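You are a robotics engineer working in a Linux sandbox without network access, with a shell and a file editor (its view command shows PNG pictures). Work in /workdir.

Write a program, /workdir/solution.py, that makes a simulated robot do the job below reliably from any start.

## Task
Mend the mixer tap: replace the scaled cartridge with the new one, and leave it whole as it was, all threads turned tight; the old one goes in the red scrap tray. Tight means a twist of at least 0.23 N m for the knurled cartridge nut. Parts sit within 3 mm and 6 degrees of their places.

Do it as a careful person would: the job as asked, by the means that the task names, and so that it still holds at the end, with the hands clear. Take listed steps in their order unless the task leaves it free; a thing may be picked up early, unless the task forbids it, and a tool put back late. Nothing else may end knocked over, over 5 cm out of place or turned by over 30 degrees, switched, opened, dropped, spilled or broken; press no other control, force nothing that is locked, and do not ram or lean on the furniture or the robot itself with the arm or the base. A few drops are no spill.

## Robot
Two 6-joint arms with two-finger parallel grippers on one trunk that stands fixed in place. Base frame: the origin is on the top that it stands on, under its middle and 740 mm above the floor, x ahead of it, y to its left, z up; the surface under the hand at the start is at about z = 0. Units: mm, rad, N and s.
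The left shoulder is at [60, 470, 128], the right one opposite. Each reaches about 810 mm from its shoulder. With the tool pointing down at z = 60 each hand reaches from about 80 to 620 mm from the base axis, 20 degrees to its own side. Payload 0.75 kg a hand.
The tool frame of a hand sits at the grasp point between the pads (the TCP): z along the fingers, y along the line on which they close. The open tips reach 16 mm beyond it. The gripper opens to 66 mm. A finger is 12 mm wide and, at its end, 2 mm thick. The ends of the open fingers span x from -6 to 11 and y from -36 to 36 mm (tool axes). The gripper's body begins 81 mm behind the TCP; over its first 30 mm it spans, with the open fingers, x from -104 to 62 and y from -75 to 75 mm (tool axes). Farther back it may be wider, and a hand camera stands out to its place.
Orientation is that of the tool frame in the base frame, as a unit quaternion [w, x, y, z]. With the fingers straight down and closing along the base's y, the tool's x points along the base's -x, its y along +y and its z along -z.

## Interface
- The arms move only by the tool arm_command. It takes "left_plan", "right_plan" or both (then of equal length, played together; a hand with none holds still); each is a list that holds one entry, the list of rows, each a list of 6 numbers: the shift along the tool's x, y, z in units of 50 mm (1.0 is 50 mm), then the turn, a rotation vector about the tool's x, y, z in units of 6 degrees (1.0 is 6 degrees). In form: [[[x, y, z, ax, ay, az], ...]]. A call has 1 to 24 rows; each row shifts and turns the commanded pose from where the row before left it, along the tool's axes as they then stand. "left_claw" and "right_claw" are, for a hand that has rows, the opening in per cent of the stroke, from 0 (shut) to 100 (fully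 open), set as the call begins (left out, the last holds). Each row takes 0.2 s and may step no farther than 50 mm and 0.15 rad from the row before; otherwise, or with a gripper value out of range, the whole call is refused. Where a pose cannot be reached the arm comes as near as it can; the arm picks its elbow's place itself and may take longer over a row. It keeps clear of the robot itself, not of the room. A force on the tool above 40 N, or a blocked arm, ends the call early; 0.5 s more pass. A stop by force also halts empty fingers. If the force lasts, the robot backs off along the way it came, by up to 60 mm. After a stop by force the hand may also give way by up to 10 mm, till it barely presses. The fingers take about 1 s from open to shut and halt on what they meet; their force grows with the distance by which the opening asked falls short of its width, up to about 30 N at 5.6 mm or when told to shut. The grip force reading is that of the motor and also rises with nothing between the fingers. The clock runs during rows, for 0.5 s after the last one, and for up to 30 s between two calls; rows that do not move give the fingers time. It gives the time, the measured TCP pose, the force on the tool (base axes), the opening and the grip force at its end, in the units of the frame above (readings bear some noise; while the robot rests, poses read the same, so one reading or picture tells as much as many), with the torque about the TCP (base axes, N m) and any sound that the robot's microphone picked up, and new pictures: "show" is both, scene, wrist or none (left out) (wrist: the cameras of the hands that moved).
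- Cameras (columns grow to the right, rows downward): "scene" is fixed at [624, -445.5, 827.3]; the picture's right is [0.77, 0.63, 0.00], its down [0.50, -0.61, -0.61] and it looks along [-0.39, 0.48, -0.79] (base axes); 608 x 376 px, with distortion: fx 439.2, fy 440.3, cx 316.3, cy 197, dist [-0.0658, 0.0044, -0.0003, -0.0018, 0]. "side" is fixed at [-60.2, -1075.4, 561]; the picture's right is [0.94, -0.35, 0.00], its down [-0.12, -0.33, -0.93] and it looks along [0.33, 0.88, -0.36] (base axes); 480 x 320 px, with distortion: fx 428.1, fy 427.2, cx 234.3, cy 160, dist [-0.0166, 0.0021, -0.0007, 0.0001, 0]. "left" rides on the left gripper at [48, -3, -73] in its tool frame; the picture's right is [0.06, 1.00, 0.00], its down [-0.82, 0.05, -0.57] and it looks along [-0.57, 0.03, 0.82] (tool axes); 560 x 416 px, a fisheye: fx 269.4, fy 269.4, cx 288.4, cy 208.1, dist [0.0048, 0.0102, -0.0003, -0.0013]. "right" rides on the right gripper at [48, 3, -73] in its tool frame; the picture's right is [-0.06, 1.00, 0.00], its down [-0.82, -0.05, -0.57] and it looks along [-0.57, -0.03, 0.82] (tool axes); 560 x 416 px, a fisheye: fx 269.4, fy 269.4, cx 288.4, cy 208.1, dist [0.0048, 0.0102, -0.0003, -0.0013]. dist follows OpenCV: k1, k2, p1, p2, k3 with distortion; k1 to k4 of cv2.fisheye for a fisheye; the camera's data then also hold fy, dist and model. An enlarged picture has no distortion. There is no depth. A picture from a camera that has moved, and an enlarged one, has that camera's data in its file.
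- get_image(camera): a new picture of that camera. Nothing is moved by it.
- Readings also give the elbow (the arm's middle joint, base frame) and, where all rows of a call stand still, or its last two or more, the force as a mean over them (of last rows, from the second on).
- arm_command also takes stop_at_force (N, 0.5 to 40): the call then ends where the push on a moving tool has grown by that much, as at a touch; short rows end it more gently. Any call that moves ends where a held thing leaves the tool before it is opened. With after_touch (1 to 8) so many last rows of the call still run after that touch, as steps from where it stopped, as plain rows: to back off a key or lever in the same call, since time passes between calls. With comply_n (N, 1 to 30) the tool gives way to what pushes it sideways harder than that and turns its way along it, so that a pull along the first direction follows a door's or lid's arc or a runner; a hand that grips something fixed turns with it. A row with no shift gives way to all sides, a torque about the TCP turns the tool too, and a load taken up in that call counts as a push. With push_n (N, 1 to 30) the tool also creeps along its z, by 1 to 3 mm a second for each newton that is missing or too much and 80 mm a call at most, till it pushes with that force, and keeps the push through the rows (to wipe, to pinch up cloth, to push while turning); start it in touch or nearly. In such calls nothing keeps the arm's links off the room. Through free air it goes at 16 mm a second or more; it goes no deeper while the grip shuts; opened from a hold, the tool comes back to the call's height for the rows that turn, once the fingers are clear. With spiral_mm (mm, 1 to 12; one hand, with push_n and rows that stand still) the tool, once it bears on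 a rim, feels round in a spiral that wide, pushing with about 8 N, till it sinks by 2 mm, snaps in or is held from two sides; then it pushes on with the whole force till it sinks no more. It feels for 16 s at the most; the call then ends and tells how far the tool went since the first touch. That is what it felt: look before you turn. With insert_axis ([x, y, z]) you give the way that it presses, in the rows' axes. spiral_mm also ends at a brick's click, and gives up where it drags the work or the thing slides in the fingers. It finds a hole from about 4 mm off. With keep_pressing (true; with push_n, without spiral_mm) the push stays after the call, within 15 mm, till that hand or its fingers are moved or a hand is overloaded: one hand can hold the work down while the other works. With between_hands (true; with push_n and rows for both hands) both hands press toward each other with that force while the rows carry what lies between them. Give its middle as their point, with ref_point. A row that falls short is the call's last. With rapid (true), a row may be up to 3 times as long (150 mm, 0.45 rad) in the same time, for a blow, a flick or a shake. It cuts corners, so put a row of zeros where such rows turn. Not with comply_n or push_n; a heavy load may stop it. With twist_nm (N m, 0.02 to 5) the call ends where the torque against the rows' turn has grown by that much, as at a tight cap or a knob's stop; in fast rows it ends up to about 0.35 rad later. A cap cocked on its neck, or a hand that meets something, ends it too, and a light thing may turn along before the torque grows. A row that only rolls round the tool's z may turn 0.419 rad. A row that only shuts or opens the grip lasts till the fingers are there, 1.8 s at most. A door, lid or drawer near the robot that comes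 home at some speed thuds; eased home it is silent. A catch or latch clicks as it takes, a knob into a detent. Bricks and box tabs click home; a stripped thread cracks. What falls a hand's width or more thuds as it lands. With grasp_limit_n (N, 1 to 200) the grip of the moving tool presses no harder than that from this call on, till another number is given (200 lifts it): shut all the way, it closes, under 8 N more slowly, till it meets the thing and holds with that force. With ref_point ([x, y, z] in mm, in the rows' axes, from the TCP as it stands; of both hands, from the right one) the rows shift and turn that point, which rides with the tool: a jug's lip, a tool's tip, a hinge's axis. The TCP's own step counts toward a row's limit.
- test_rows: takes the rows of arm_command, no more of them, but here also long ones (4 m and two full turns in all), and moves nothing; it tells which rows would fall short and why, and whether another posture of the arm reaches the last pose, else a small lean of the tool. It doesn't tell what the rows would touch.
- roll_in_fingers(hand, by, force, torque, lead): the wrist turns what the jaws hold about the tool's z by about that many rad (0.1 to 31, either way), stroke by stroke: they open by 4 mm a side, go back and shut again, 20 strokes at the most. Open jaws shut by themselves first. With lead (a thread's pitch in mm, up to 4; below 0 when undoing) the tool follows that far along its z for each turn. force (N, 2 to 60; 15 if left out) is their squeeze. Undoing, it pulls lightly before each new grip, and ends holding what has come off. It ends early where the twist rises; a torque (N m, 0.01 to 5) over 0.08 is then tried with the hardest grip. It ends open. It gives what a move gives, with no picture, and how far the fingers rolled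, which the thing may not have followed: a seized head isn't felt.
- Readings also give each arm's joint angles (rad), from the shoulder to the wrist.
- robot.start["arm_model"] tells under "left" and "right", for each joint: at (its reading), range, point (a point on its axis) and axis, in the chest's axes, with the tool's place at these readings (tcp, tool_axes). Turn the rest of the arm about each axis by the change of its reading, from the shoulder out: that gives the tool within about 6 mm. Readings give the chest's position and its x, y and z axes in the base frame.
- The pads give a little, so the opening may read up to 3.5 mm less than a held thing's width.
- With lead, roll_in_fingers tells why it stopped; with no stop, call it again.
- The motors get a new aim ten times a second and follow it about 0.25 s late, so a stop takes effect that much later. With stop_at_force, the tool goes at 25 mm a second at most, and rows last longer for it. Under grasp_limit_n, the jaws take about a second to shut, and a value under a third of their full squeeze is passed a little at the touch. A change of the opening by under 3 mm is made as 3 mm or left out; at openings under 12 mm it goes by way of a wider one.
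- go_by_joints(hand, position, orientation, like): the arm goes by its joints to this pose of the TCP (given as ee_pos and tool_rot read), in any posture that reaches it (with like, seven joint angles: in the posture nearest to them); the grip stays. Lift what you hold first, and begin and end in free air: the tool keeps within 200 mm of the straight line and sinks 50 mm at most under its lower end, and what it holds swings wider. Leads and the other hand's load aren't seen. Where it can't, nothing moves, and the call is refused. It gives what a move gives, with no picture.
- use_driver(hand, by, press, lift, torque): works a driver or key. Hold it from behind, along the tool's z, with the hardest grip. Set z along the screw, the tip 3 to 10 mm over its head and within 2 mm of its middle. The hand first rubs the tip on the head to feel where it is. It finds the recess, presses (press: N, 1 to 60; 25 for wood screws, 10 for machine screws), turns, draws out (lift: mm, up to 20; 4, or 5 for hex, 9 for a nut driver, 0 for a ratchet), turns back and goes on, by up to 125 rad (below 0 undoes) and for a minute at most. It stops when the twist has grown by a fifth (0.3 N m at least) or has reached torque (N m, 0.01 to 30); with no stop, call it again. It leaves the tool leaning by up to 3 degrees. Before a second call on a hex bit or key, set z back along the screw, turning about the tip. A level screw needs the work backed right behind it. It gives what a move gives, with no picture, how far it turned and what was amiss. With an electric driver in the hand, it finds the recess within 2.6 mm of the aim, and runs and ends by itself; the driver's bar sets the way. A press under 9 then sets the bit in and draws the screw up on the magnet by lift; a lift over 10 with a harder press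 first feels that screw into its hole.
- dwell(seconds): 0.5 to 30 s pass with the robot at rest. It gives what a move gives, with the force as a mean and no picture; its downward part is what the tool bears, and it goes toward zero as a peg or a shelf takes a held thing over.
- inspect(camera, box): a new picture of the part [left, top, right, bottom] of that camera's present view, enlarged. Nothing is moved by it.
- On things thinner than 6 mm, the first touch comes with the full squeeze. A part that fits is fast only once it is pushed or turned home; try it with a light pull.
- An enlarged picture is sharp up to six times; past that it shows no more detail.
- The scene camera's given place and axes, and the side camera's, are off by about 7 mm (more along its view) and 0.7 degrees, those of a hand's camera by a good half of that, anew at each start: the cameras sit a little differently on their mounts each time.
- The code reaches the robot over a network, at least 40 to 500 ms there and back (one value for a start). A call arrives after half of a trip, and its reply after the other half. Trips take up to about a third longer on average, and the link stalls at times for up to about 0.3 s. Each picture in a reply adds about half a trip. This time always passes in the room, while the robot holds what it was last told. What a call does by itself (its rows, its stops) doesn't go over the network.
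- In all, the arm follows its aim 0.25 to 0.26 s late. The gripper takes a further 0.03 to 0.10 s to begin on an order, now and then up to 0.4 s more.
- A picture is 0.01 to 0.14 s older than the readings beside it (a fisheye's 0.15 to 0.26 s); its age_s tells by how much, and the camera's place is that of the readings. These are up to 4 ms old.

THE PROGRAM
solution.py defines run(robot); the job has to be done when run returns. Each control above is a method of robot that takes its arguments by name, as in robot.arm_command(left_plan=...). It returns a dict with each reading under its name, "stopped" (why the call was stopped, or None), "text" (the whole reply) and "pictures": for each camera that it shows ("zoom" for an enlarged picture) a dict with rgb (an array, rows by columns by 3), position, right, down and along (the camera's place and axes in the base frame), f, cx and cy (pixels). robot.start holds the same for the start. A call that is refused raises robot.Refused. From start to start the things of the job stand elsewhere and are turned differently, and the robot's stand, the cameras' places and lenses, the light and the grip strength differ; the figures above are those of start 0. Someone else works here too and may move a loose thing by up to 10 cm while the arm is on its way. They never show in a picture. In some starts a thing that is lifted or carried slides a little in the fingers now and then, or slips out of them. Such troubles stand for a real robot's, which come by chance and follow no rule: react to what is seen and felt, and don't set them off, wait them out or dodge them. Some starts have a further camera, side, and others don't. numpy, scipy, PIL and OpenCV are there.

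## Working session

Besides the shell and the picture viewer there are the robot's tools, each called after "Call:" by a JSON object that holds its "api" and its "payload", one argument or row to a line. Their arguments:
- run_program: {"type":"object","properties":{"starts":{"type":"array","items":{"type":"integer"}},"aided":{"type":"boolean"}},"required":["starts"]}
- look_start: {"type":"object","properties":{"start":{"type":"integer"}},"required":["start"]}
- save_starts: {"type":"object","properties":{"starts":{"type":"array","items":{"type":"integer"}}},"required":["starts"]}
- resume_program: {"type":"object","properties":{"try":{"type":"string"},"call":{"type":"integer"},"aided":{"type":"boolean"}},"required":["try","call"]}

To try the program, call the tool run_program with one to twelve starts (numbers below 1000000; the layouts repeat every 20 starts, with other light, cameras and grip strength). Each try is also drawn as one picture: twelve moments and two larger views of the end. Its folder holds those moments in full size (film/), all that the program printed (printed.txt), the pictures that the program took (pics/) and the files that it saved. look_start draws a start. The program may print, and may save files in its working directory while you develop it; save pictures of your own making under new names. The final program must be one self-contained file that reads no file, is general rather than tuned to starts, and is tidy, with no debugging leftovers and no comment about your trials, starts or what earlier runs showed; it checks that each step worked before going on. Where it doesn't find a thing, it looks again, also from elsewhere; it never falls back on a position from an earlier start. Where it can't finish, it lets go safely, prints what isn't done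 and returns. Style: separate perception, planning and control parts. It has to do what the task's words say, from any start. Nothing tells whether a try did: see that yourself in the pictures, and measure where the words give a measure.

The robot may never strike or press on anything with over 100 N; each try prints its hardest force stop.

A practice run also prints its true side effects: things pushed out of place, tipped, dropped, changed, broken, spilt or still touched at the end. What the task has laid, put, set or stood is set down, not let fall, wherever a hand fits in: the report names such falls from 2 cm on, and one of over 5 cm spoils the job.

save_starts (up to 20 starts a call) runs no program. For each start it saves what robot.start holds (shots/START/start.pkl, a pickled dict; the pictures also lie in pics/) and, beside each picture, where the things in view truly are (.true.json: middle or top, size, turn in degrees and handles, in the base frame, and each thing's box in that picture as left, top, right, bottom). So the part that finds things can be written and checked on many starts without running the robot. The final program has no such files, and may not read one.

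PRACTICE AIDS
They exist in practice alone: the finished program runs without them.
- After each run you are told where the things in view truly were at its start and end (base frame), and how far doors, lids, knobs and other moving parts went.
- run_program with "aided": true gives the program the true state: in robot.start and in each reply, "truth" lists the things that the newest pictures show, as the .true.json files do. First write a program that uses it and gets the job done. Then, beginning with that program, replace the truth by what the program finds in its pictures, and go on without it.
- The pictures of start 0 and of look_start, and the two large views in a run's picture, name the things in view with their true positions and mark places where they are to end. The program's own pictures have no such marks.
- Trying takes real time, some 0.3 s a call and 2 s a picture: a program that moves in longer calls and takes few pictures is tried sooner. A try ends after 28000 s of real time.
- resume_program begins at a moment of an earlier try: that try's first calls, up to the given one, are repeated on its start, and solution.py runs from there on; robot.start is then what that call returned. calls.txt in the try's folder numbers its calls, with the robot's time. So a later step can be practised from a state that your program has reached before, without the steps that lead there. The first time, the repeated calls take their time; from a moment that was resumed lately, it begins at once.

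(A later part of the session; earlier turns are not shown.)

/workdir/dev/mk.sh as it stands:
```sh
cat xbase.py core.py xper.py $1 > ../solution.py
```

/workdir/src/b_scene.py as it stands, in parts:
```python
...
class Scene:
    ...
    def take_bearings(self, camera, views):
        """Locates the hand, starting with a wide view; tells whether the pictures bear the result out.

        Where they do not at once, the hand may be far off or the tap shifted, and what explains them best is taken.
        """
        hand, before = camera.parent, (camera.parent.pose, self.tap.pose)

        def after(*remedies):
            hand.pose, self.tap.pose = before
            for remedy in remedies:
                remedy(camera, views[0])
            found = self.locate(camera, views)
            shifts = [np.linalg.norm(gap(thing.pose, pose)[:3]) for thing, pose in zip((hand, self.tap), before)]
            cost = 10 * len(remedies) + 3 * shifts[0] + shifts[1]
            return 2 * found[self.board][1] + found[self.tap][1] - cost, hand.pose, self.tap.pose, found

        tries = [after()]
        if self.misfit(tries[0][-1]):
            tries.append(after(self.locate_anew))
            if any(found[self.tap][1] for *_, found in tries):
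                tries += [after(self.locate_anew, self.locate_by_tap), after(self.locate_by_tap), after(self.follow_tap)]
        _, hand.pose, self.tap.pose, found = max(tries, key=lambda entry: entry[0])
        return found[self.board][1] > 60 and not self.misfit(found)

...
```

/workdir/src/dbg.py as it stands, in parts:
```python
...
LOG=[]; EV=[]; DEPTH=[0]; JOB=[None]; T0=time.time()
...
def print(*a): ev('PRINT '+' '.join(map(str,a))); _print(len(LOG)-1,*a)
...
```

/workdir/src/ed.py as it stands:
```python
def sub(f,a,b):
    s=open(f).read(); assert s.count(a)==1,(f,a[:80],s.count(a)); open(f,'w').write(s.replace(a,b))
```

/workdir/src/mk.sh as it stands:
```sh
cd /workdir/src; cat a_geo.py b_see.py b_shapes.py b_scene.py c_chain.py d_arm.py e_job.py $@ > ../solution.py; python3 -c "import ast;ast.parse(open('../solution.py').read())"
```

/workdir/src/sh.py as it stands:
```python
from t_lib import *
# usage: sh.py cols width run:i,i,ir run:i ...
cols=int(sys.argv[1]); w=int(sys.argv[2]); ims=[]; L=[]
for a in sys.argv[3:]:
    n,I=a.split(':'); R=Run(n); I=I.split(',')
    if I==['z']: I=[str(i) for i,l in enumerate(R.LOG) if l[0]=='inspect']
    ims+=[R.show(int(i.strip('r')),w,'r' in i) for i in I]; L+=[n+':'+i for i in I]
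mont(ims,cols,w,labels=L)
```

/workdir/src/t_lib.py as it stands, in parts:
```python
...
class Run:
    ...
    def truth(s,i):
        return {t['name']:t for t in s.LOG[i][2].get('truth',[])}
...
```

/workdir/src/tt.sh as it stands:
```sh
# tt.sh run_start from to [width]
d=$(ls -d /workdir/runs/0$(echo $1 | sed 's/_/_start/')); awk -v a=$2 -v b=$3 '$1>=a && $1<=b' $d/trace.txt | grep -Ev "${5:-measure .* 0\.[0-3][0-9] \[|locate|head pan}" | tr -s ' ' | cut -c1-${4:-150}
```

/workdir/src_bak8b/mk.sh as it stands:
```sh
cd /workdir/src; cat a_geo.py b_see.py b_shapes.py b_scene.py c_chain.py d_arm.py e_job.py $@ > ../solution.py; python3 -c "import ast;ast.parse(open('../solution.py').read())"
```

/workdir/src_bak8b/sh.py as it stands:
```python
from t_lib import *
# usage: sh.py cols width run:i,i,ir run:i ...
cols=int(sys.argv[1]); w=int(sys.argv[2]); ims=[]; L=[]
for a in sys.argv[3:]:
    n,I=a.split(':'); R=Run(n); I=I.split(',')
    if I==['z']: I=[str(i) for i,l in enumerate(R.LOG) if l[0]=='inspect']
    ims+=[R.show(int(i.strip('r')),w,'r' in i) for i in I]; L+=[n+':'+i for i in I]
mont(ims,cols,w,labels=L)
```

```bash
cd /workdir/src; sh tt.sh 63_198 209 262 150 | head -50; python3 - <<'E'
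from t_lib import *
R=Run('63_198')
for i in(204,205,206):
    print(i,R.LOG[i][0],{k:(np.round(v[0][:2],2).tolist(),len(v[0])) if 'plan' in k else v for k,v in R.LOG[i][1].items()}); print('   '+'\n   '.join(l for l in R.LOG[i][2]['text'].split('\n') if not l.startswith(('left','truth','chest')))[:700])
for i in(199,213,218):
    print(i,{k:(t.get('centre'),t['yaw'],t.get('tilt')) for k,t in R.truth(i).items() if 'nut' in k or 'tap' in k or 'scaled' in k})
E
python3 sh.py 3 420 63_198:190,198,199,212,213,218
```

```text
209 creep [-33.1 6.8 174. ] True: 0.0/-35/0.0 6.0/-25/1.0 1.8/-10/0.5 1.1/-1/0.9
209 unscrew()
210 travel(right hand,[ 2.9 -3.6 200. ],66) miss [ 0.1 -0.7 3. 0.4 -0.1 0.1] q [1.22 0.27 1.33 0.02 1.35 0.09]
213 take_bearings(camera) bearings True [ 1.5 -1.1 196.9] tap [ 2.7 -2.6 0. ] y-1 t0.0
213 measure nut 0.80 [ 2.8 -2.6 113. ] y-1 t0.0 d[ 0.1 -0. 0. 0. 0. 0. ]
214 travel(right hand,[ 2.7 -2.6 160. ]) miss [ 0.6 0.9 -1.3 -0.3 0. -0.3] q [1.22 0.41 1.23 0.02 1.5 0.07]
214 grip_nut(right hand,-2.7,0.5)
215 roll(-2.63,0.4) q6 2.695 Tz -0.03 at [ 2.3 -3.6 160.4]
218 follow_tap(camera)
218 measure tap 0.91 [ 2.6 -3.1 0. ] y-1 t0.0 d[-0. -0.1 0. 0. 0. 0. ]
218 = [ 2.6 -3.1 0. ] y-1 t0.0
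218 take_bearings(camera) bearings False [ 3. -4.6 160.3] tap [ 3. -3.5 0. ] y-1 t0.0
218 measure nut 0.89 [ 2.9 -3.3 112.7] y-1 t0.0 d[-0.1 0.2 -0.3 0. 0. 0. ]
226 creep [ 3. -3.8 137.2] True: 0.7/23/0.1 1.1/20/0.3 0.3/13/1.2 0.5/7/1.2 1.7/2/1.0 0.6/-1/1.5 0.7/-2/1.5 0.7/-2/1.6 0.8/-3/1.6
227 set_fingers(0) -> 39.3 at [ 3.6 -4.3 131.5]
228 roll(5.4,0.25) q6 -2.691 Tz -0.08 at [ 3. -4.2 132. ]
229 set_fingers(66) -> 66.0 at [ 4.3 -4.6 132.2]
230 roll(-2.7,0.4) q6 -0.007 Tz 0.01 at [ 4.2 -4.7 132.1]
232 creep [ 4.2 -4.7 157.1] True: 0.0/-25/0.0 1.5/-12/1.0 1.0/0/1.1
232 move(nut)
232 pick(nut)
232 approach(right hand,nut,w39 z[ 0. 0. -1.])
233 travel(right hand,[ 4.5 -0.9 200.5],64.4) miss [-0.7 0.9 -0.5 0.1 0.1 -0.3] q [1.21 0.43 1.06 0.02 1.65 0.25]
236 take_bearings(camera) bearings True [ 3.2 -0.5 201.9] tap [ 2.2 -2.5 0. ] y-1 t0.0
236 measure nut 0.75 [ 2.1 -2.6 112.6] y-1 t0.5 d[-0.2 -0.1 -0.4 -0.5 -0.1 -0. ]
240 creep [ 3.6 -0. 155.1] True: 0.7/47/0.5 1.3/31/0.6 0.9/12/0.5 0.5/3/0.7 1.1/-3/0.6
242 measure nut 0.88 [ 2.1 -2.4 112.4] y-1 t0.3 d[ 0. 0.1 -0.2 0.3 0.2 -0. ]
245 creep [ 3.6 0.1 136.9] True: 1.2/15/0.6 1.1/10/0.6 0.6/4/0.9 0.9/1/1.1
246 set_fingers(0) -> 40.0 at [ 3.5 0.5 137.4]
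249 creep [ 2.1 -2.4 118.4] True: 0.0/-6/0.0 0.4/-6/0.2 0.3/-6/0.2 1.3/-1/0.7
255 creep [ 2.1 -2.4 175.4] True: 1.3/-58/0.7 1.3/-49/0.3 0.8/-38/0.5 0.9/-26/0.6 0.8/-18/0.6 0.3/-7/0.6 0.9/1/0.7
257 travel(right hand,[ 63.1 -239.6 89.1]) miss [-0.5 0.1 -0.5 -0.2 -0.1 0.7] q [ 0.75 -0.07 2.14 0.02 1.05 0.84]
260 take_bearings(camera) bearings False [ 63.4 -239.9 89.2] tap [ 2.2 -2.5 0. ] y-1 t0.0
260 measure nut 0.85 [ 60.4 -239.9 64.2] y-61 t0.1 d[-0.2 0.3 -0.1 0. -0. -0. ] inhand [ 3.2 -0.2 9.4]
262 creep [ 60. -240. 23.] True: 0.4/41/0.8 1.3/16/0.3 0.5/1/0.3
204 arm_command {'right_plan': ([[0.0, 0.0, 0.0, 0.0, 0.0, 0.0], [0.0, 0.0, 0.0, 0.0, 0.0, 0.0]], 2), 'right_claw': 0.0}
   clock: 356.7
   right_ee_pos: [221.1, -22.4, 136.6]
   right_tool_rot: [-0.01, 0.672, 0.74, -0.012]
   right_contact_force: [-1.0, -4.6, 2.7]
   right_mean force: [-0.89, -1.41, 2.84]
   right_wrist_torque: [0.16, -0.15, -0.01]
   right_opening: 39.8
   right_finger_force: 32.3
   right_joint angles: [1.213, 0.438, 0.0, 1.26, 0.028, 1.459, 2.684]
   right_elbow: [122.9, -299.9, 374.1]
   right joints allow a turn about the tool's z of: [0.349, -5.76]
205 arm_command {'right_plan': ([[0.0, 0.0, 0.0, 0.0, 0.0, -2.34], [0.0, 0.0, 0.0, 0.0, 0.0, -2.34]], 22)}
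   clock: 359.4
   right_ee_pos: [190.7, -13.3, 137.7]
   right_tool_rot: [-0.028, -0.184, 0.982, 0.005]
   right_contact_force: [2.3, 8.8, 4.6]
   right_wrist_torque: [-0.3, 0.06, 0.01]
   right_opening: 0.0
   right_finger_force: 24.0
   right_joint angles: [1.269, 0.435, 0.0, 1.262, 0.054, 1.463, 0.892]
   right_elbow: [113.9, -297.9, 375.0]
   right joints allow a turn about the tool's z of: [2.094, -3.84]
   stopped in row 8 (right hand): the held thing left the tool; the commanded pose is now the measured one
206 arm_command {'right_plan': ([[0.0, 0.0, 0.0, 0.0, 0.0, 0.0], [0.0, 0.0, 0.0, 0.0, 0.0, 0.0]], 2), 'right_claw': 37.878787878787875}
   clock: 361.0
   right_ee_pos: [184.3, -11.2, 138.2]
   right_tool_rot: [-0.029, -0.19, 0.981, 0.008]
   right_contact_force: [-1.2, 6.7, 1.0]
   right_mean force: [0.68, 7.34, 2.59]
   right_wrist_torque: [-0.2, 0.01, 0.01]
   right_opening: 24.7
   right_finger_force: 0.1
   right_joint angles: [1.283, 0.435, 0.0, 1.262, 0.059, 1.459, 0.892]
   right_elbow: [111.0, -296.9, 375.0]
   right joints allow a turn about the tool's z of: [2.094, -3.84]
199 {'knurled cartridge nut': ([222.0, -22.0, 126.0], 83.0, 0), 'scaled cartridge': ([222.0, -22.0, 130.0], -92.0, 0), 'basin mixer tap': ([194.0, -21.0, 63.0], -92.0, 0), 'tap leaflet': ([483.0, -51.0, 133.0], -90.0, 0)}
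213 {'knurled cartridge nut': ([223.0, -23.0, 125.0], 22.0, 0), 'scaled cartridge': ([223.0, -23.0, 130.0], -91.0, 0), 'basin mixer tap': ([194.0, -22.0, 63.0], -91.0, 0), 'tap leaflet': ([483.0, -51.0, 133.0], -90.0, 0)}
218 {'knurled cartridge nut': ([223.0, -23.0, 125.0], 22.0, 0), 'scaled cartridge': ([223.0, -23.0, 130.0], -91.0, 0), 'basin mixer tap': ([194.0, -22.0, 63.0], -91.0, 0), 'tap leaflet': ([483.0, -51.0, 133.0], -90.0, 0)}
```

View /workdir/v/a.png

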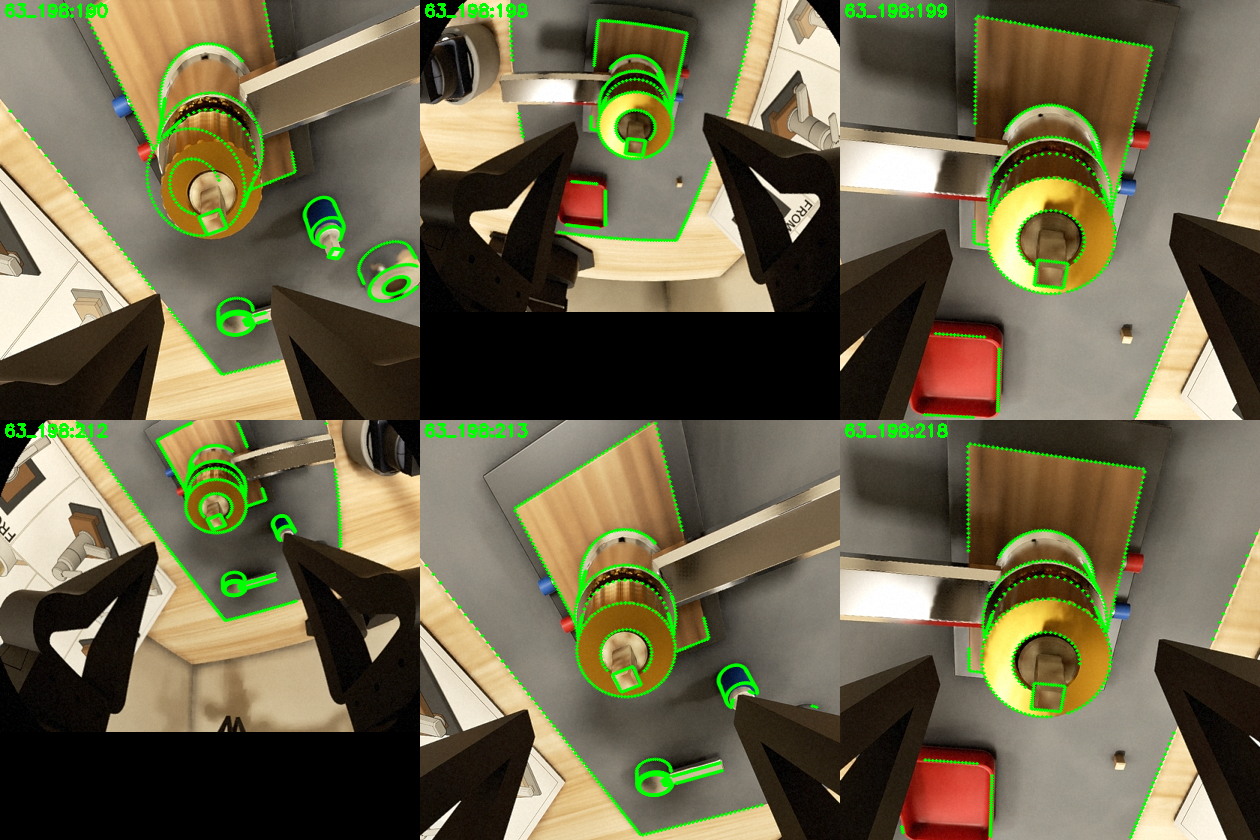

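```bash
cd /workdir/src; python3 - <<'E'
from ed import sub
sub('b_scene.py','''            if any(found[self.tap][1] for *_, found in tries):
                tries += [after(self.locate_anew, self.locate_by_tap), after(self.locate_by_tap), after(self.follow_tap)]
''','''            if any(found[self.tap][1] for *_, found in tries):
                tries += [after(self.locate_anew, self.locate_by_tap), after(self.locate_by_tap),
                          after(self.follow_tap)]
''')
E
awk 'length>120{print FILENAME": "FNR}' a_geo.py b_*.py c_chain.py d_arm.py e_job.py; sh mk.sh; python3 -m pyflakes ../solution.py 2>&1 | head; diff ../final_v8.py ../solution.py | grep -c '^[<>]'; cp ../solution.py ../final_v9.py; rm -rf ../src_bak9; cp -r ../src ../src_bak9; md5sum ../solution.py; wc -l ../solution.py; timeout 400 python3 t13.py quick
```

```text
python3.13: No module named pyflakes
72
23cfce3ee5f2a377b1f988b8213fdf73  ../solution.py
1632 ../solution.py
failed []
base [ 5.9  10.61 13.83] [1003, '35_83', 1001]
yaw [0.13 0.68 0.97] ['35_79', 1003, '35_83']
hand [ 9.22  9.87 10.21] [1003, 1004, 1005]
wronghand [0. 0. 0.] ['35_83', '35_79', 37]
cpu [4.08 4.26 4.33] [1005, 1004, 1003]
lowest best [((395, 8), 37), ((520, 7), 1000), ((556, 10), 1005), ((582, 10), 1003), ((616, 10), 1002), ((628, 8), 1001)]
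best wrong [((228, 52), '1001'), ((237, 38), '1000'), ((250, 89), '35_83'), ((278, 50), '37'), ((394, 27), '37')]
```

Call:
{"api": "run_program", "payload": {
  "starts": [181,182,183,184,185,186,187,188,189,190,192,193]
}}

```text
start 181: the program ran to its end; ended at 1021 s after 525 calls; force stops 0; side effects: none; picture: runs/064_start181/film.png
truly, at the start (base frame, mm): new cartridge middle [359.0, 194.0, 38.0], turned -32.0 degrees; cartridge cover middle [320.0, 30.0, 124.0], turned -90.0 degrees; mixer lever middle [291.0, 30.0, 156.0], turned -90.0 degrees; mixer scrap top [255.0, -175.0, 13.0], turned -90.0 degrees; basin mixer tap middle [292.0, 30.0, 63.0], turned -90.0 degrees; red scrap tray middle [255.0, -175.0, 20.0], turned -90.0 degrees; grey work board middle [310.0, 30.0, 11.0], turned -90.0 degrees; tap leaflet middle [579.0, -10.0, 133.0], turned -90.0 degrees
truly, at the end (base frame, mm): new cartridge middle [319.0, 31.0, 130.0], turned 90.0 degrees; cartridge cover middle [319.0, 31.0, 124.0], turned -90.0 degrees; mixer lever middle [291.0, 32.0, 156.0], turned -92.0 degrees; scaled cartridge middle [254.0, -173.0, 42.0], turned -120.0 degrees; mixer scrap top [255.0, -174.0, 13.0], turned -90.0 degrees; red scrap tray middle [255.0, -174.0, 20.0], turned -90.0 degrees; basin mixer tap middle [291.0, 31.0, 63.0], turned -90.0 degrees
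The tap is mended.

start 182: the program ran to its end; ended at 982 s after 548 calls; force stops 0; side effects: none; picture: runs/064_start182/film.png
truly, at the start (base frame, mm): new cartridge middle [357.0, 95.0, 38.0], turned -152.0 degrees; cartridge cover middle [370.0, -20.0, 124.0], turned -90.0 degrees; mixer lever middle [341.0, -20.0, 156.0], turned -90.0 degrees; mixer scrap top [305.0, -225.0, 13.0], turned -90.0 degrees; basin mixer tap middle [342.0, -20.0, 63.0], turned -90.0 degrees; red scrap tray middle [305.0, -225.0, 20.0], turned -90.0 degrees; grey work board middle [360.0, -20.0, 11.0], turned -90.0 degrees; tap leaflet middle [612.0, -2.0, 133.0], turned -90.0 degrees
truly, at the end (base frame, mm): new cartridge middle [370.0, -20.0, 130.0], turned -180.0 degrees; cartridge cover middle [371.0, -21.0, 124.0], turned -88.0 degrees; knurled cartridge nut middle [370.0, -20.0, 121.0], turned 77.0 degrees; mixer lever middle [341.0, -21.0, 156.0], turned -89.0 degrees; scaled cartridge middle [302.0, -224.0, 42.0], turned -120.0 degrees; mixer scrap top [305.0, -225.0, 13.0], turned -90.0 degrees; red scrap tray middle [305.0, -225.0, 20.0], turned -90.0 degrees
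Trouble: the fingers did not close squarely on the new cartridge
The tap is mended.

start 183: the program ran to its end; ended at 880 s after 535 calls; force stops 0; side effects: none; picture: runs/064_start183/film.png
truly, at the start (base frame, mm): new cartridge middle [301.0, 169.0, 38.0], turned 121.0 degrees; cartridge cover middle [270.0, 30.0, 124.0], turned -90.0 degrees; mixer lever middle [241.0, 30.0, 156.0], turned -90.0 degrees; mixer scrap top [205.0, -175.0, 13.0], turned -90.0 degrees; basin mixer tap middle [242.0, 30.0, 63.0], turned -90.0 degrees; grey work board middle [260.0, 30.0, 11.0], turned -90.0 degrees; red scrap tray middle [205.0, -175.0, 20.0], turned -90.0 degrees; tap leaflet middle [523.0, -12.0, 133.0], turned -89.0 degrees
truly, at the end (base frame, mm): new cartridge middle [271.0, 32.0, 130.0], turned 91.0 degrees; cartridge cover middle [272.0, 32.0, 124.0], turned -89.0 degrees; mixer lever middle [242.0, 32.0, 156.0], turned -89.0 degrees; scaled cartridge middle [204.0, -175.0, 42.0], turned -90.0 degrees; mixer scrap top [205.0, -175.0, 13.0], turned -90.0 degrees; red scrap tray middle [205.0, -175.0, 20.0], turned -90.0 degrees
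The tap is mended.

start 184: the program ran to its end; ended at 915 s after 544 calls; force stops 0; side effects: none; picture: runs/064_start184/film.png
truly, at the start (base frame, mm): new cartridge middle [268.0, 127.0, 38.0], turned -179.0 degrees; cartridge cover middle [270.0, -20.0, 124.0], turned -90.0 degrees; mixer lever middle [241.0, -20.0, 156.0], turned -90.0 degrees; mixer scrap top [205.0, -225.0, 13.0], turned -90.0 degrees; basin mixer tap middle [242.0, -20.0, 63.0], turned -90.0 degrees; tap leaflet middle [515.0, -146.0, 133.0], turned -91.0 degrees; red scrap tray middle [205.0, -225.0, 20.0], turned -90.0 degrees; grey work board middle [260.0, -20.0, 11.0], turned -90.0 degrees
truly, at the end (base frame, mm): new cartridge middle [271.0, -22.0, 130.0], turned -180.0 degrees; cartridge cover middle [270.0, -22.0, 124.0], turned -91.0 degrees; knurled cartridge nut middle [271.0, -22.0, 121.0], turned 86.0 degrees; mixer lever middle [242.0, -22.0, 156.0], turned -91.0 degrees; scaled cartridge middle [203.0, -226.0, 42.0], turned -30.0 degrees; mixer scrap top [205.0, -226.0, 13.0], turned -90.0 degrees; tap leaflet middle [515.0, -146.0, 133.0], turned -91.0 degrees; red scrap tray middle [205.0, -226.0, 20.0], turned -90.0 degrees
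The tap is mended.

start 185: the program ran to its end; ended at 903 s after 528 calls; force stops 0; side effects: none; picture: runs/064_start185/film.png
truly, at the start (base frame, mm): new cartridge middle [262.0, 220.0, 38.0], turned -61.0 degrees; cartridge cover middle [320.0, 30.0, 124.0], turned -90.0 degrees; mixer lever middle [291.0, 30.0, 156.0], turned -90.0 degrees; mixer scrap top [255.0, -175.0, 13.0], turned -90.0 degrees; red scrap tray middle [255.0, -175.0, 20.0], turned -90.0 degrees; basin mixer tap middle [292.0, 30.0, 63.0], turned -90.0 degrees; grey work board middle [310.0, 30.0, 11.0], turned -90.0 degrees; tap leaflet middle [574.0, -16.0, 133.0], turned -87.0 degrees
truly, at the end (base frame, mm): new cartridge middle [321.0, 31.0, 130.0], turned -89.0 degrees; cartridge cover middle [321.0, 32.0, 124.0], turned -89.0 degrees; mixer lever middle [291.0, 31.0, 156.0], turned -89.0 degrees; scaled cartridge middle [257.0, -179.0, 42.0], turned -131.0 degrees; mixer scrap top [255.0, -174.0, 13.0], turned -90.0 degrees; red scrap tray middle [255.0, -174.0, 20.0], turned -90.0 degrees
The tap is mended.

start 186: the program ran to its end; ended at 813 s after 547 calls; force stops 1, the hardest at 40 N; side effects: none; picture: runs/064_start186/film.png
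truly, at the start (base frame, mm): new cartridge middle [312.0, 222.0, 38.0], turned 139.0 degrees; cartridge cover middle [320.0, 30.0, 124.0], turned -90.0 degrees; mixer lever middle [291.0, 30.0, 156.0], turned -90.0 degrees; mixer scrap top [255.0, -175.0, 13.0], turned -90.0 degrees; basin mixer tap middle [292.0, 30.0, 63.0], turned -90.0 degrees; red scrap tray middle [255.0, -175.0, 20.0], turned -90.0 degrees; grey work board middle [310.0, 30.0, 11.0], turned -90.0 degrees; tap leaflet middle [587.0, -52.0, 133.0], turned -87.0 degrees
truly, at the end (base frame, mm): new cartridge middle [322.0, 30.0, 130.0], turned 90.0 degrees; cartridge cover middle [322.0, 29.0, 124.0], turned -96.0 degrees; mixer lever middle [294.0, 29.0, 156.0], turned -89.0 degrees; scaled cartridge middle [254.0, -174.0, 42.0], turned -150.0 degrees; mixer scrap top [255.0, -175.0, 13.0], turned -90.0 degrees; red scrap tray middle [255.0, -175.0, 20.0], turned -90.0 degrees; basin mixer tap middle [294.0, 30.0, 63.0], turned -90.0 degrees
Trouble: the lever does not come free
The tap is mended.

start 187: the program ran to its end; ended at 774 s after 516 calls; force stops 0; side effects: none; picture: runs/064_start187/film.png
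truly, at the start (base frame, mm): new cartridge middle [414.0, 66.0, 38.0], turned -7.0 degrees; cartridge cover middle [320.0, 30.0, 124.0], turned -90.0 degrees; mixer lever middle [291.0, 30.0, 156.0], turned -90.0 degrees; mixer scrap top [255.0, -175.0, 13.0], turned -90.0 degrees; basin mixer tap middle [292.0, 30.0, 63.0], turned -90.0 degrees; red scrap tray middle [255.0, -175.0, 20.0], turned -90.0 degrees; grey work board middle [310.0, 30.0, 11.0], turned -90.0 degrees; tap leaflet middle [574.0, 52.0, 133.0], turned -93.0 degrees
truly, at the end (base frame, mm): new cartridge middle [320.0, 31.0, 130.0], turned 1.0 degrees; cartridge cover middle [319.0, 30.0, 124.0], turned -90.0 degrees; mixer lever middle [291.0, 30.0, 156.0], turned -89.0 degrees; scaled cartridge middle [255.0, -175.0, 42.0], turned -120.0 degrees; mixer scrap top [255.0, -175.0, 13.0], turned -90.0 degrees; red scrap tray middle [255.0, -175.0, 20.0], turned -90.0 degrees; basin mixer tap middle [291.0, 31.0, 63.0], turned -90.0 degrees; tap leaflet middle [574.0, 52.0, 133.0], turned -93.0 degrees
The tap is mended.

start 188: the program ran to its end; ended at 850 s after 552 calls; force stops 0; side effects: none; picture: runs/064_start188/film.png
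truly, at the start (base frame, mm): new cartridge middle [403.0, 228.0, 38.0], turned 4.0 degrees; cartridge cover middle [370.0, 30.0, 124.0], turned -90.0 degrees; mixer lever middle [341.0, 30.0, 156.0], turned -90.0 degrees; mixer scrap top [305.0, -175.0, 13.0], turned -90.0 degrees; red scrap tray middle [305.0, -175.0, 20.0], turned -90.0 degrees; basin mixer tap middle [342.0, 30.0, 63.0], turned -90.0 degrees; grey work board middle [360.0, 30.0, 11.0], turned -90.0 degrees; tap leaflet middle [646.0, 16.0, 133.0], turned -89.0 degrees
truly, at the end (base frame, mm): new cartridge middle [372.0, 31.0, 130.0], turned -1.0 degrees; cartridge cover middle [372.0, 30.0, 124.0], turned -89.0 degrees; mixer lever middle [343.0, 30.0, 156.0], turned -89.0 degrees; scaled cartridge middle [305.0, -175.0, 42.0], turned -60.0 degrees; mixer scrap top [305.0, -175.0, 13.0], turned -90.0 degrees; red scrap tray middle [305.0, -175.0, 20.0], turned -90.0 degrees; basin mixer tap middle [344.0, 31.0, 63.0], turned -90.0 degrees
The tap is mended.

start 189: the program ran to its end; ended at 791 s after 530 calls; force stops 1, the hardest at 40 N; side effects: none; picture: runs/064_start189/film.png
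truly, at the start (base frame, mm): new cartridge middle [350.0, 163.0, 38.0], turned -45.0 degrees; cartridge cover middle [370.0, 30.0, 124.0], turned -90.0 degrees; mixer lever middle [341.0, 30.0, 156.0], turned -90.0 degrees; mixer scrap top [305.0, -175.0, 13.0], turned -90.0 degrees; basin mixer tap middle [342.0, 30.0, 63.0], turned -90.0 degrees; red scrap tray middle [305.0, -175.0, 20.0], turned -90.0 degrees; grey work board middle [360.0, 30.0, 11.0], turned -90.0 degrees; tap leaflet middle [626.0, 43.0, 133.0], turned -94.0 degrees
truly, at the end (base frame, mm): new cartridge middle [372.0, 31.0, 130.0], turned -90.0 degrees; cartridge cover middle [372.0, 31.0, 124.0], turned -92.0 degrees; mixer lever middle [343.0, 31.0, 156.0], turned -91.0 degrees; scaled cartridge middle [304.0, -175.0, 42.0], turned -120.0 degrees; mixer scrap top [305.0, -175.0, 13.0], turned -90.0 degrees; red scrap tray middle [305.0, -175.0, 20.0], turned -90.0 degrees; basin mixer tap middle [344.0, 32.0, 63.0], turned -91.0 degrees
The tap is mended.

start 190: the program ran to its end; ended at 868 s after 541 calls; force stops 0; side effects: none; picture: runs/064_start190/film.png
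truly, at the start (base frame, mm): new cartridge middle [298.0, 102.0, 38.0], turned -80.0 degrees; cartridge cover middle [320.0, -20.0, 124.0], turned -90.0 degrees; mixer lever middle [291.0, -20.0, 156.0], turned -90.0 degrees; mixer scrap top [255.0, -225.0, 13.0], turned -90.0 degrees; basin mixer tap middle [292.0, -20.0, 63.0], turned -90.0 degrees; grey work board middle [310.0, -20.0, 11.0], turned -90.0 degrees; red scrap tray middle [255.0, -225.0, 20.0], turned -90.0 degrees; tap leaflet middle [583.0, -63.0, 133.0], turned -90.0 degrees
truly, at the end (base frame, mm): new cartridge middle [320.0, -20.0, 130.0], turned -91.0 degrees; cartridge cover middle [319.0, -21.0, 124.0], turned -95.0 degrees; knurled cartridge nut middle [320.0, -21.0, 121.0], turned 21.0 degrees; mixer lever middle [291.0, -20.0, 156.0], turned -90.0 degrees; scaled cartridge middle [255.0, -223.0, 42.0], turned -120.0 degrees; mixer scrap top [255.0, -225.0, 13.0], turned -90.0 degrees; red scrap tray middle [255.0, -225.0, 20.0], turned -90.0 degrees; tap leaflet middle [583.0, -63.0, 133.0], turned -90.0 degrees
Trouble: the new cartridge has moved
The tap is mended.

start 192: the program ran to its end; ended at 1090 s after 668 calls; force stops 0; side effects: none; picture: runs/064_start192/film.png
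truly, at the start (base frame, mm): new cartridge middle [375.0, 217.0, 38.0], turned 170.0 degrees; cartridge cover middle [320.0, 30.0, 124.0], turned -90.0 degrees; mixer lever middle [291.0, 30.0, 156.0], turned -90.0 degrees; mixer scrap top [255.0, -175.0, 13.0], turned -90.0 degrees; basin mixer tap middle [292.0, 30.0, 63.0], turned -90.0 degrees; red scrap tray middle [255.0, -175.0, 20.0], turned -90.0 degrees; grey work board middle [310.0, 30.0, 11.0], turned -90.0 degrees; tap leaflet middle [578.0, 24.0, 133.0], turned -89.0 degrees
truly, at the end (base frame, mm): new cartridge middle [320.0, 31.0, 130.0], turned 0.0 degrees; cartridge cover middle [319.0, 31.0, 124.0], turned -94.0 degrees; mixer lever middle [291.0, 30.0, 156.0], turned -90.0 degrees; scaled cartridge middle [254.0, -176.0, 42.0], turned -120.0 degrees; mixer scrap top [255.0, -175.0, 13.0], turned -90.0 degrees; red scrap tray middle [255.0, -175.0, 20.0], turned -90.0 degrees
Trouble: the nut slipped out of the fingers
Trouble: the new cartridge is not where it was
The tap is mended.

start 193: the program ran to its end; ended at 816 s after 532 calls; force stops 0; side effects: none; picture: runs/064_start193/film.png
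truly, at the start (base frame, mm): new cartridge middle [410.0, 56.0, 38.0], turned 136.0 degrees; cartridge cover middle [320.0, 30.0, 124.0], turned -90.0 degrees; mixer lever middle [291.0, 30.0, 156.0], turned -90.0 degrees; mixer scrap top [255.0, -175.0, 13.0], turned -90.0 degrees; basin mixer tap middle [292.0, 30.0, 63.0], turned -90.0 degrees; red scrap tray middle [255.0, -175.0, 20.0], turned -90.0 degrees; grey work board middle [310.0, 30.0, 11.0], turned -90.0 degrees; tap leaflet middle [581.0, 38.0, 133.0], turned -90.0 degrees
truly, at the end (base frame, mm): new cartridge middle [320.0, 31.0, 130.0], turned 0.0 degrees; cartridge cover middle [320.0, 31.0, 124.0], turned -86.0 degrees; mixer lever middle [291.0, 31.0, 156.0], turned -91.0 degrees; scaled cartridge middle [255.0, -175.0, 42.0], turned -120.0 degrees; mixer scrap top [255.0, -175.0, 13.0], turned -90.0 degrees; red scrap tray middle [255.0, -175.0, 20.0], turned -90.0 degrees; basin mixer tap middle [291.0, 31.0, 63.0], turned -90.0 degrees
The tap is mended.
```

View /workdir/runs/064_start192/film.png

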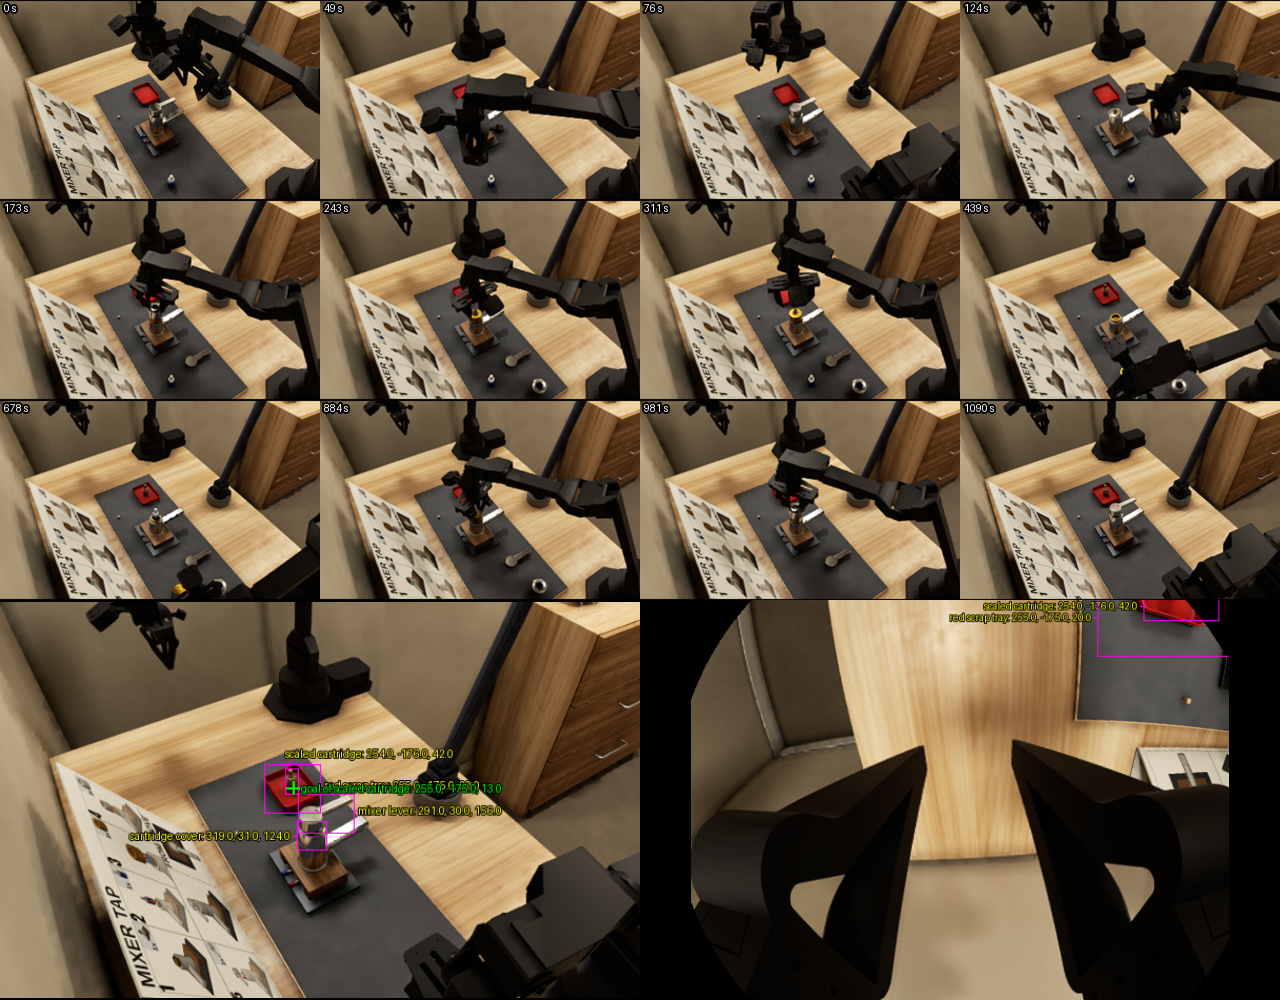

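```bash
ls /workdir/runs/064_start192/pics | grep png | tr '\n' ' ' | sed 's/.png//g'
```

```text
000_left 000_right 000_scene 000_side 007_left 015_right 017_right 026_left 027_zoom 029_left 033_left 041_right 048_left 049_zoom 053_left 054_zoom 058_zoom 074_left 075_zoom 089_zoom 095_left 097_zoom 102_zoom 124_left 125_zoom 137_zoom 143_left 144_zoom 148_left 149_zoom 162_left 163_zoom 172_left 173_zoom 183_left 184_zoom 198_left 199_zoom 214_left 215_zoom 221_zoom 240_left 241_zoom 248_right 249_zoom 253_zoom 269_right 271_zoom 273_zoom 285_zoom 291_left 292_zoom 296_left 297_zoom 302_left 303_zoom 307_zoom 320_left 321_zoom 332_zoom 337_left 338_zoom 343_zoom 354_left 355_zoom 359_zoom 378_zoom 382_left 383_zoom 387_zoom 396_left 397_zoom 408_zoom 413_left 414_zoom 418_zoom 430_left 431_zoom 444_zoom 451_left 452_zoom 456_zoom 467_left 468_zoom 482_zoom 486_left 487_zoom 491_zoom 501_left 502_zoom 511_zoom 528_zoom 531_left 532_zoom 536_left 537_zoom 551_left 552_zoom 564_left 565_zoom 575_left 576_zoom 588_left 589_zoom 601_zoom 604_zoom 609_left 610_zoom 614_zoom 624_left 625_zoom 630_zoom 653_zoom 657_left 658_zoom 663_zoom 674_left 675_zoom 680_zoom 696_zoom 699_left 700_zoom 717_zoom 
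```

```bash
cd /workdir/src; sh mk.sh dbg.py; df -h /workdir | tail -1
```

```text
/dev/vda        252G   12G   70G  15% /
```

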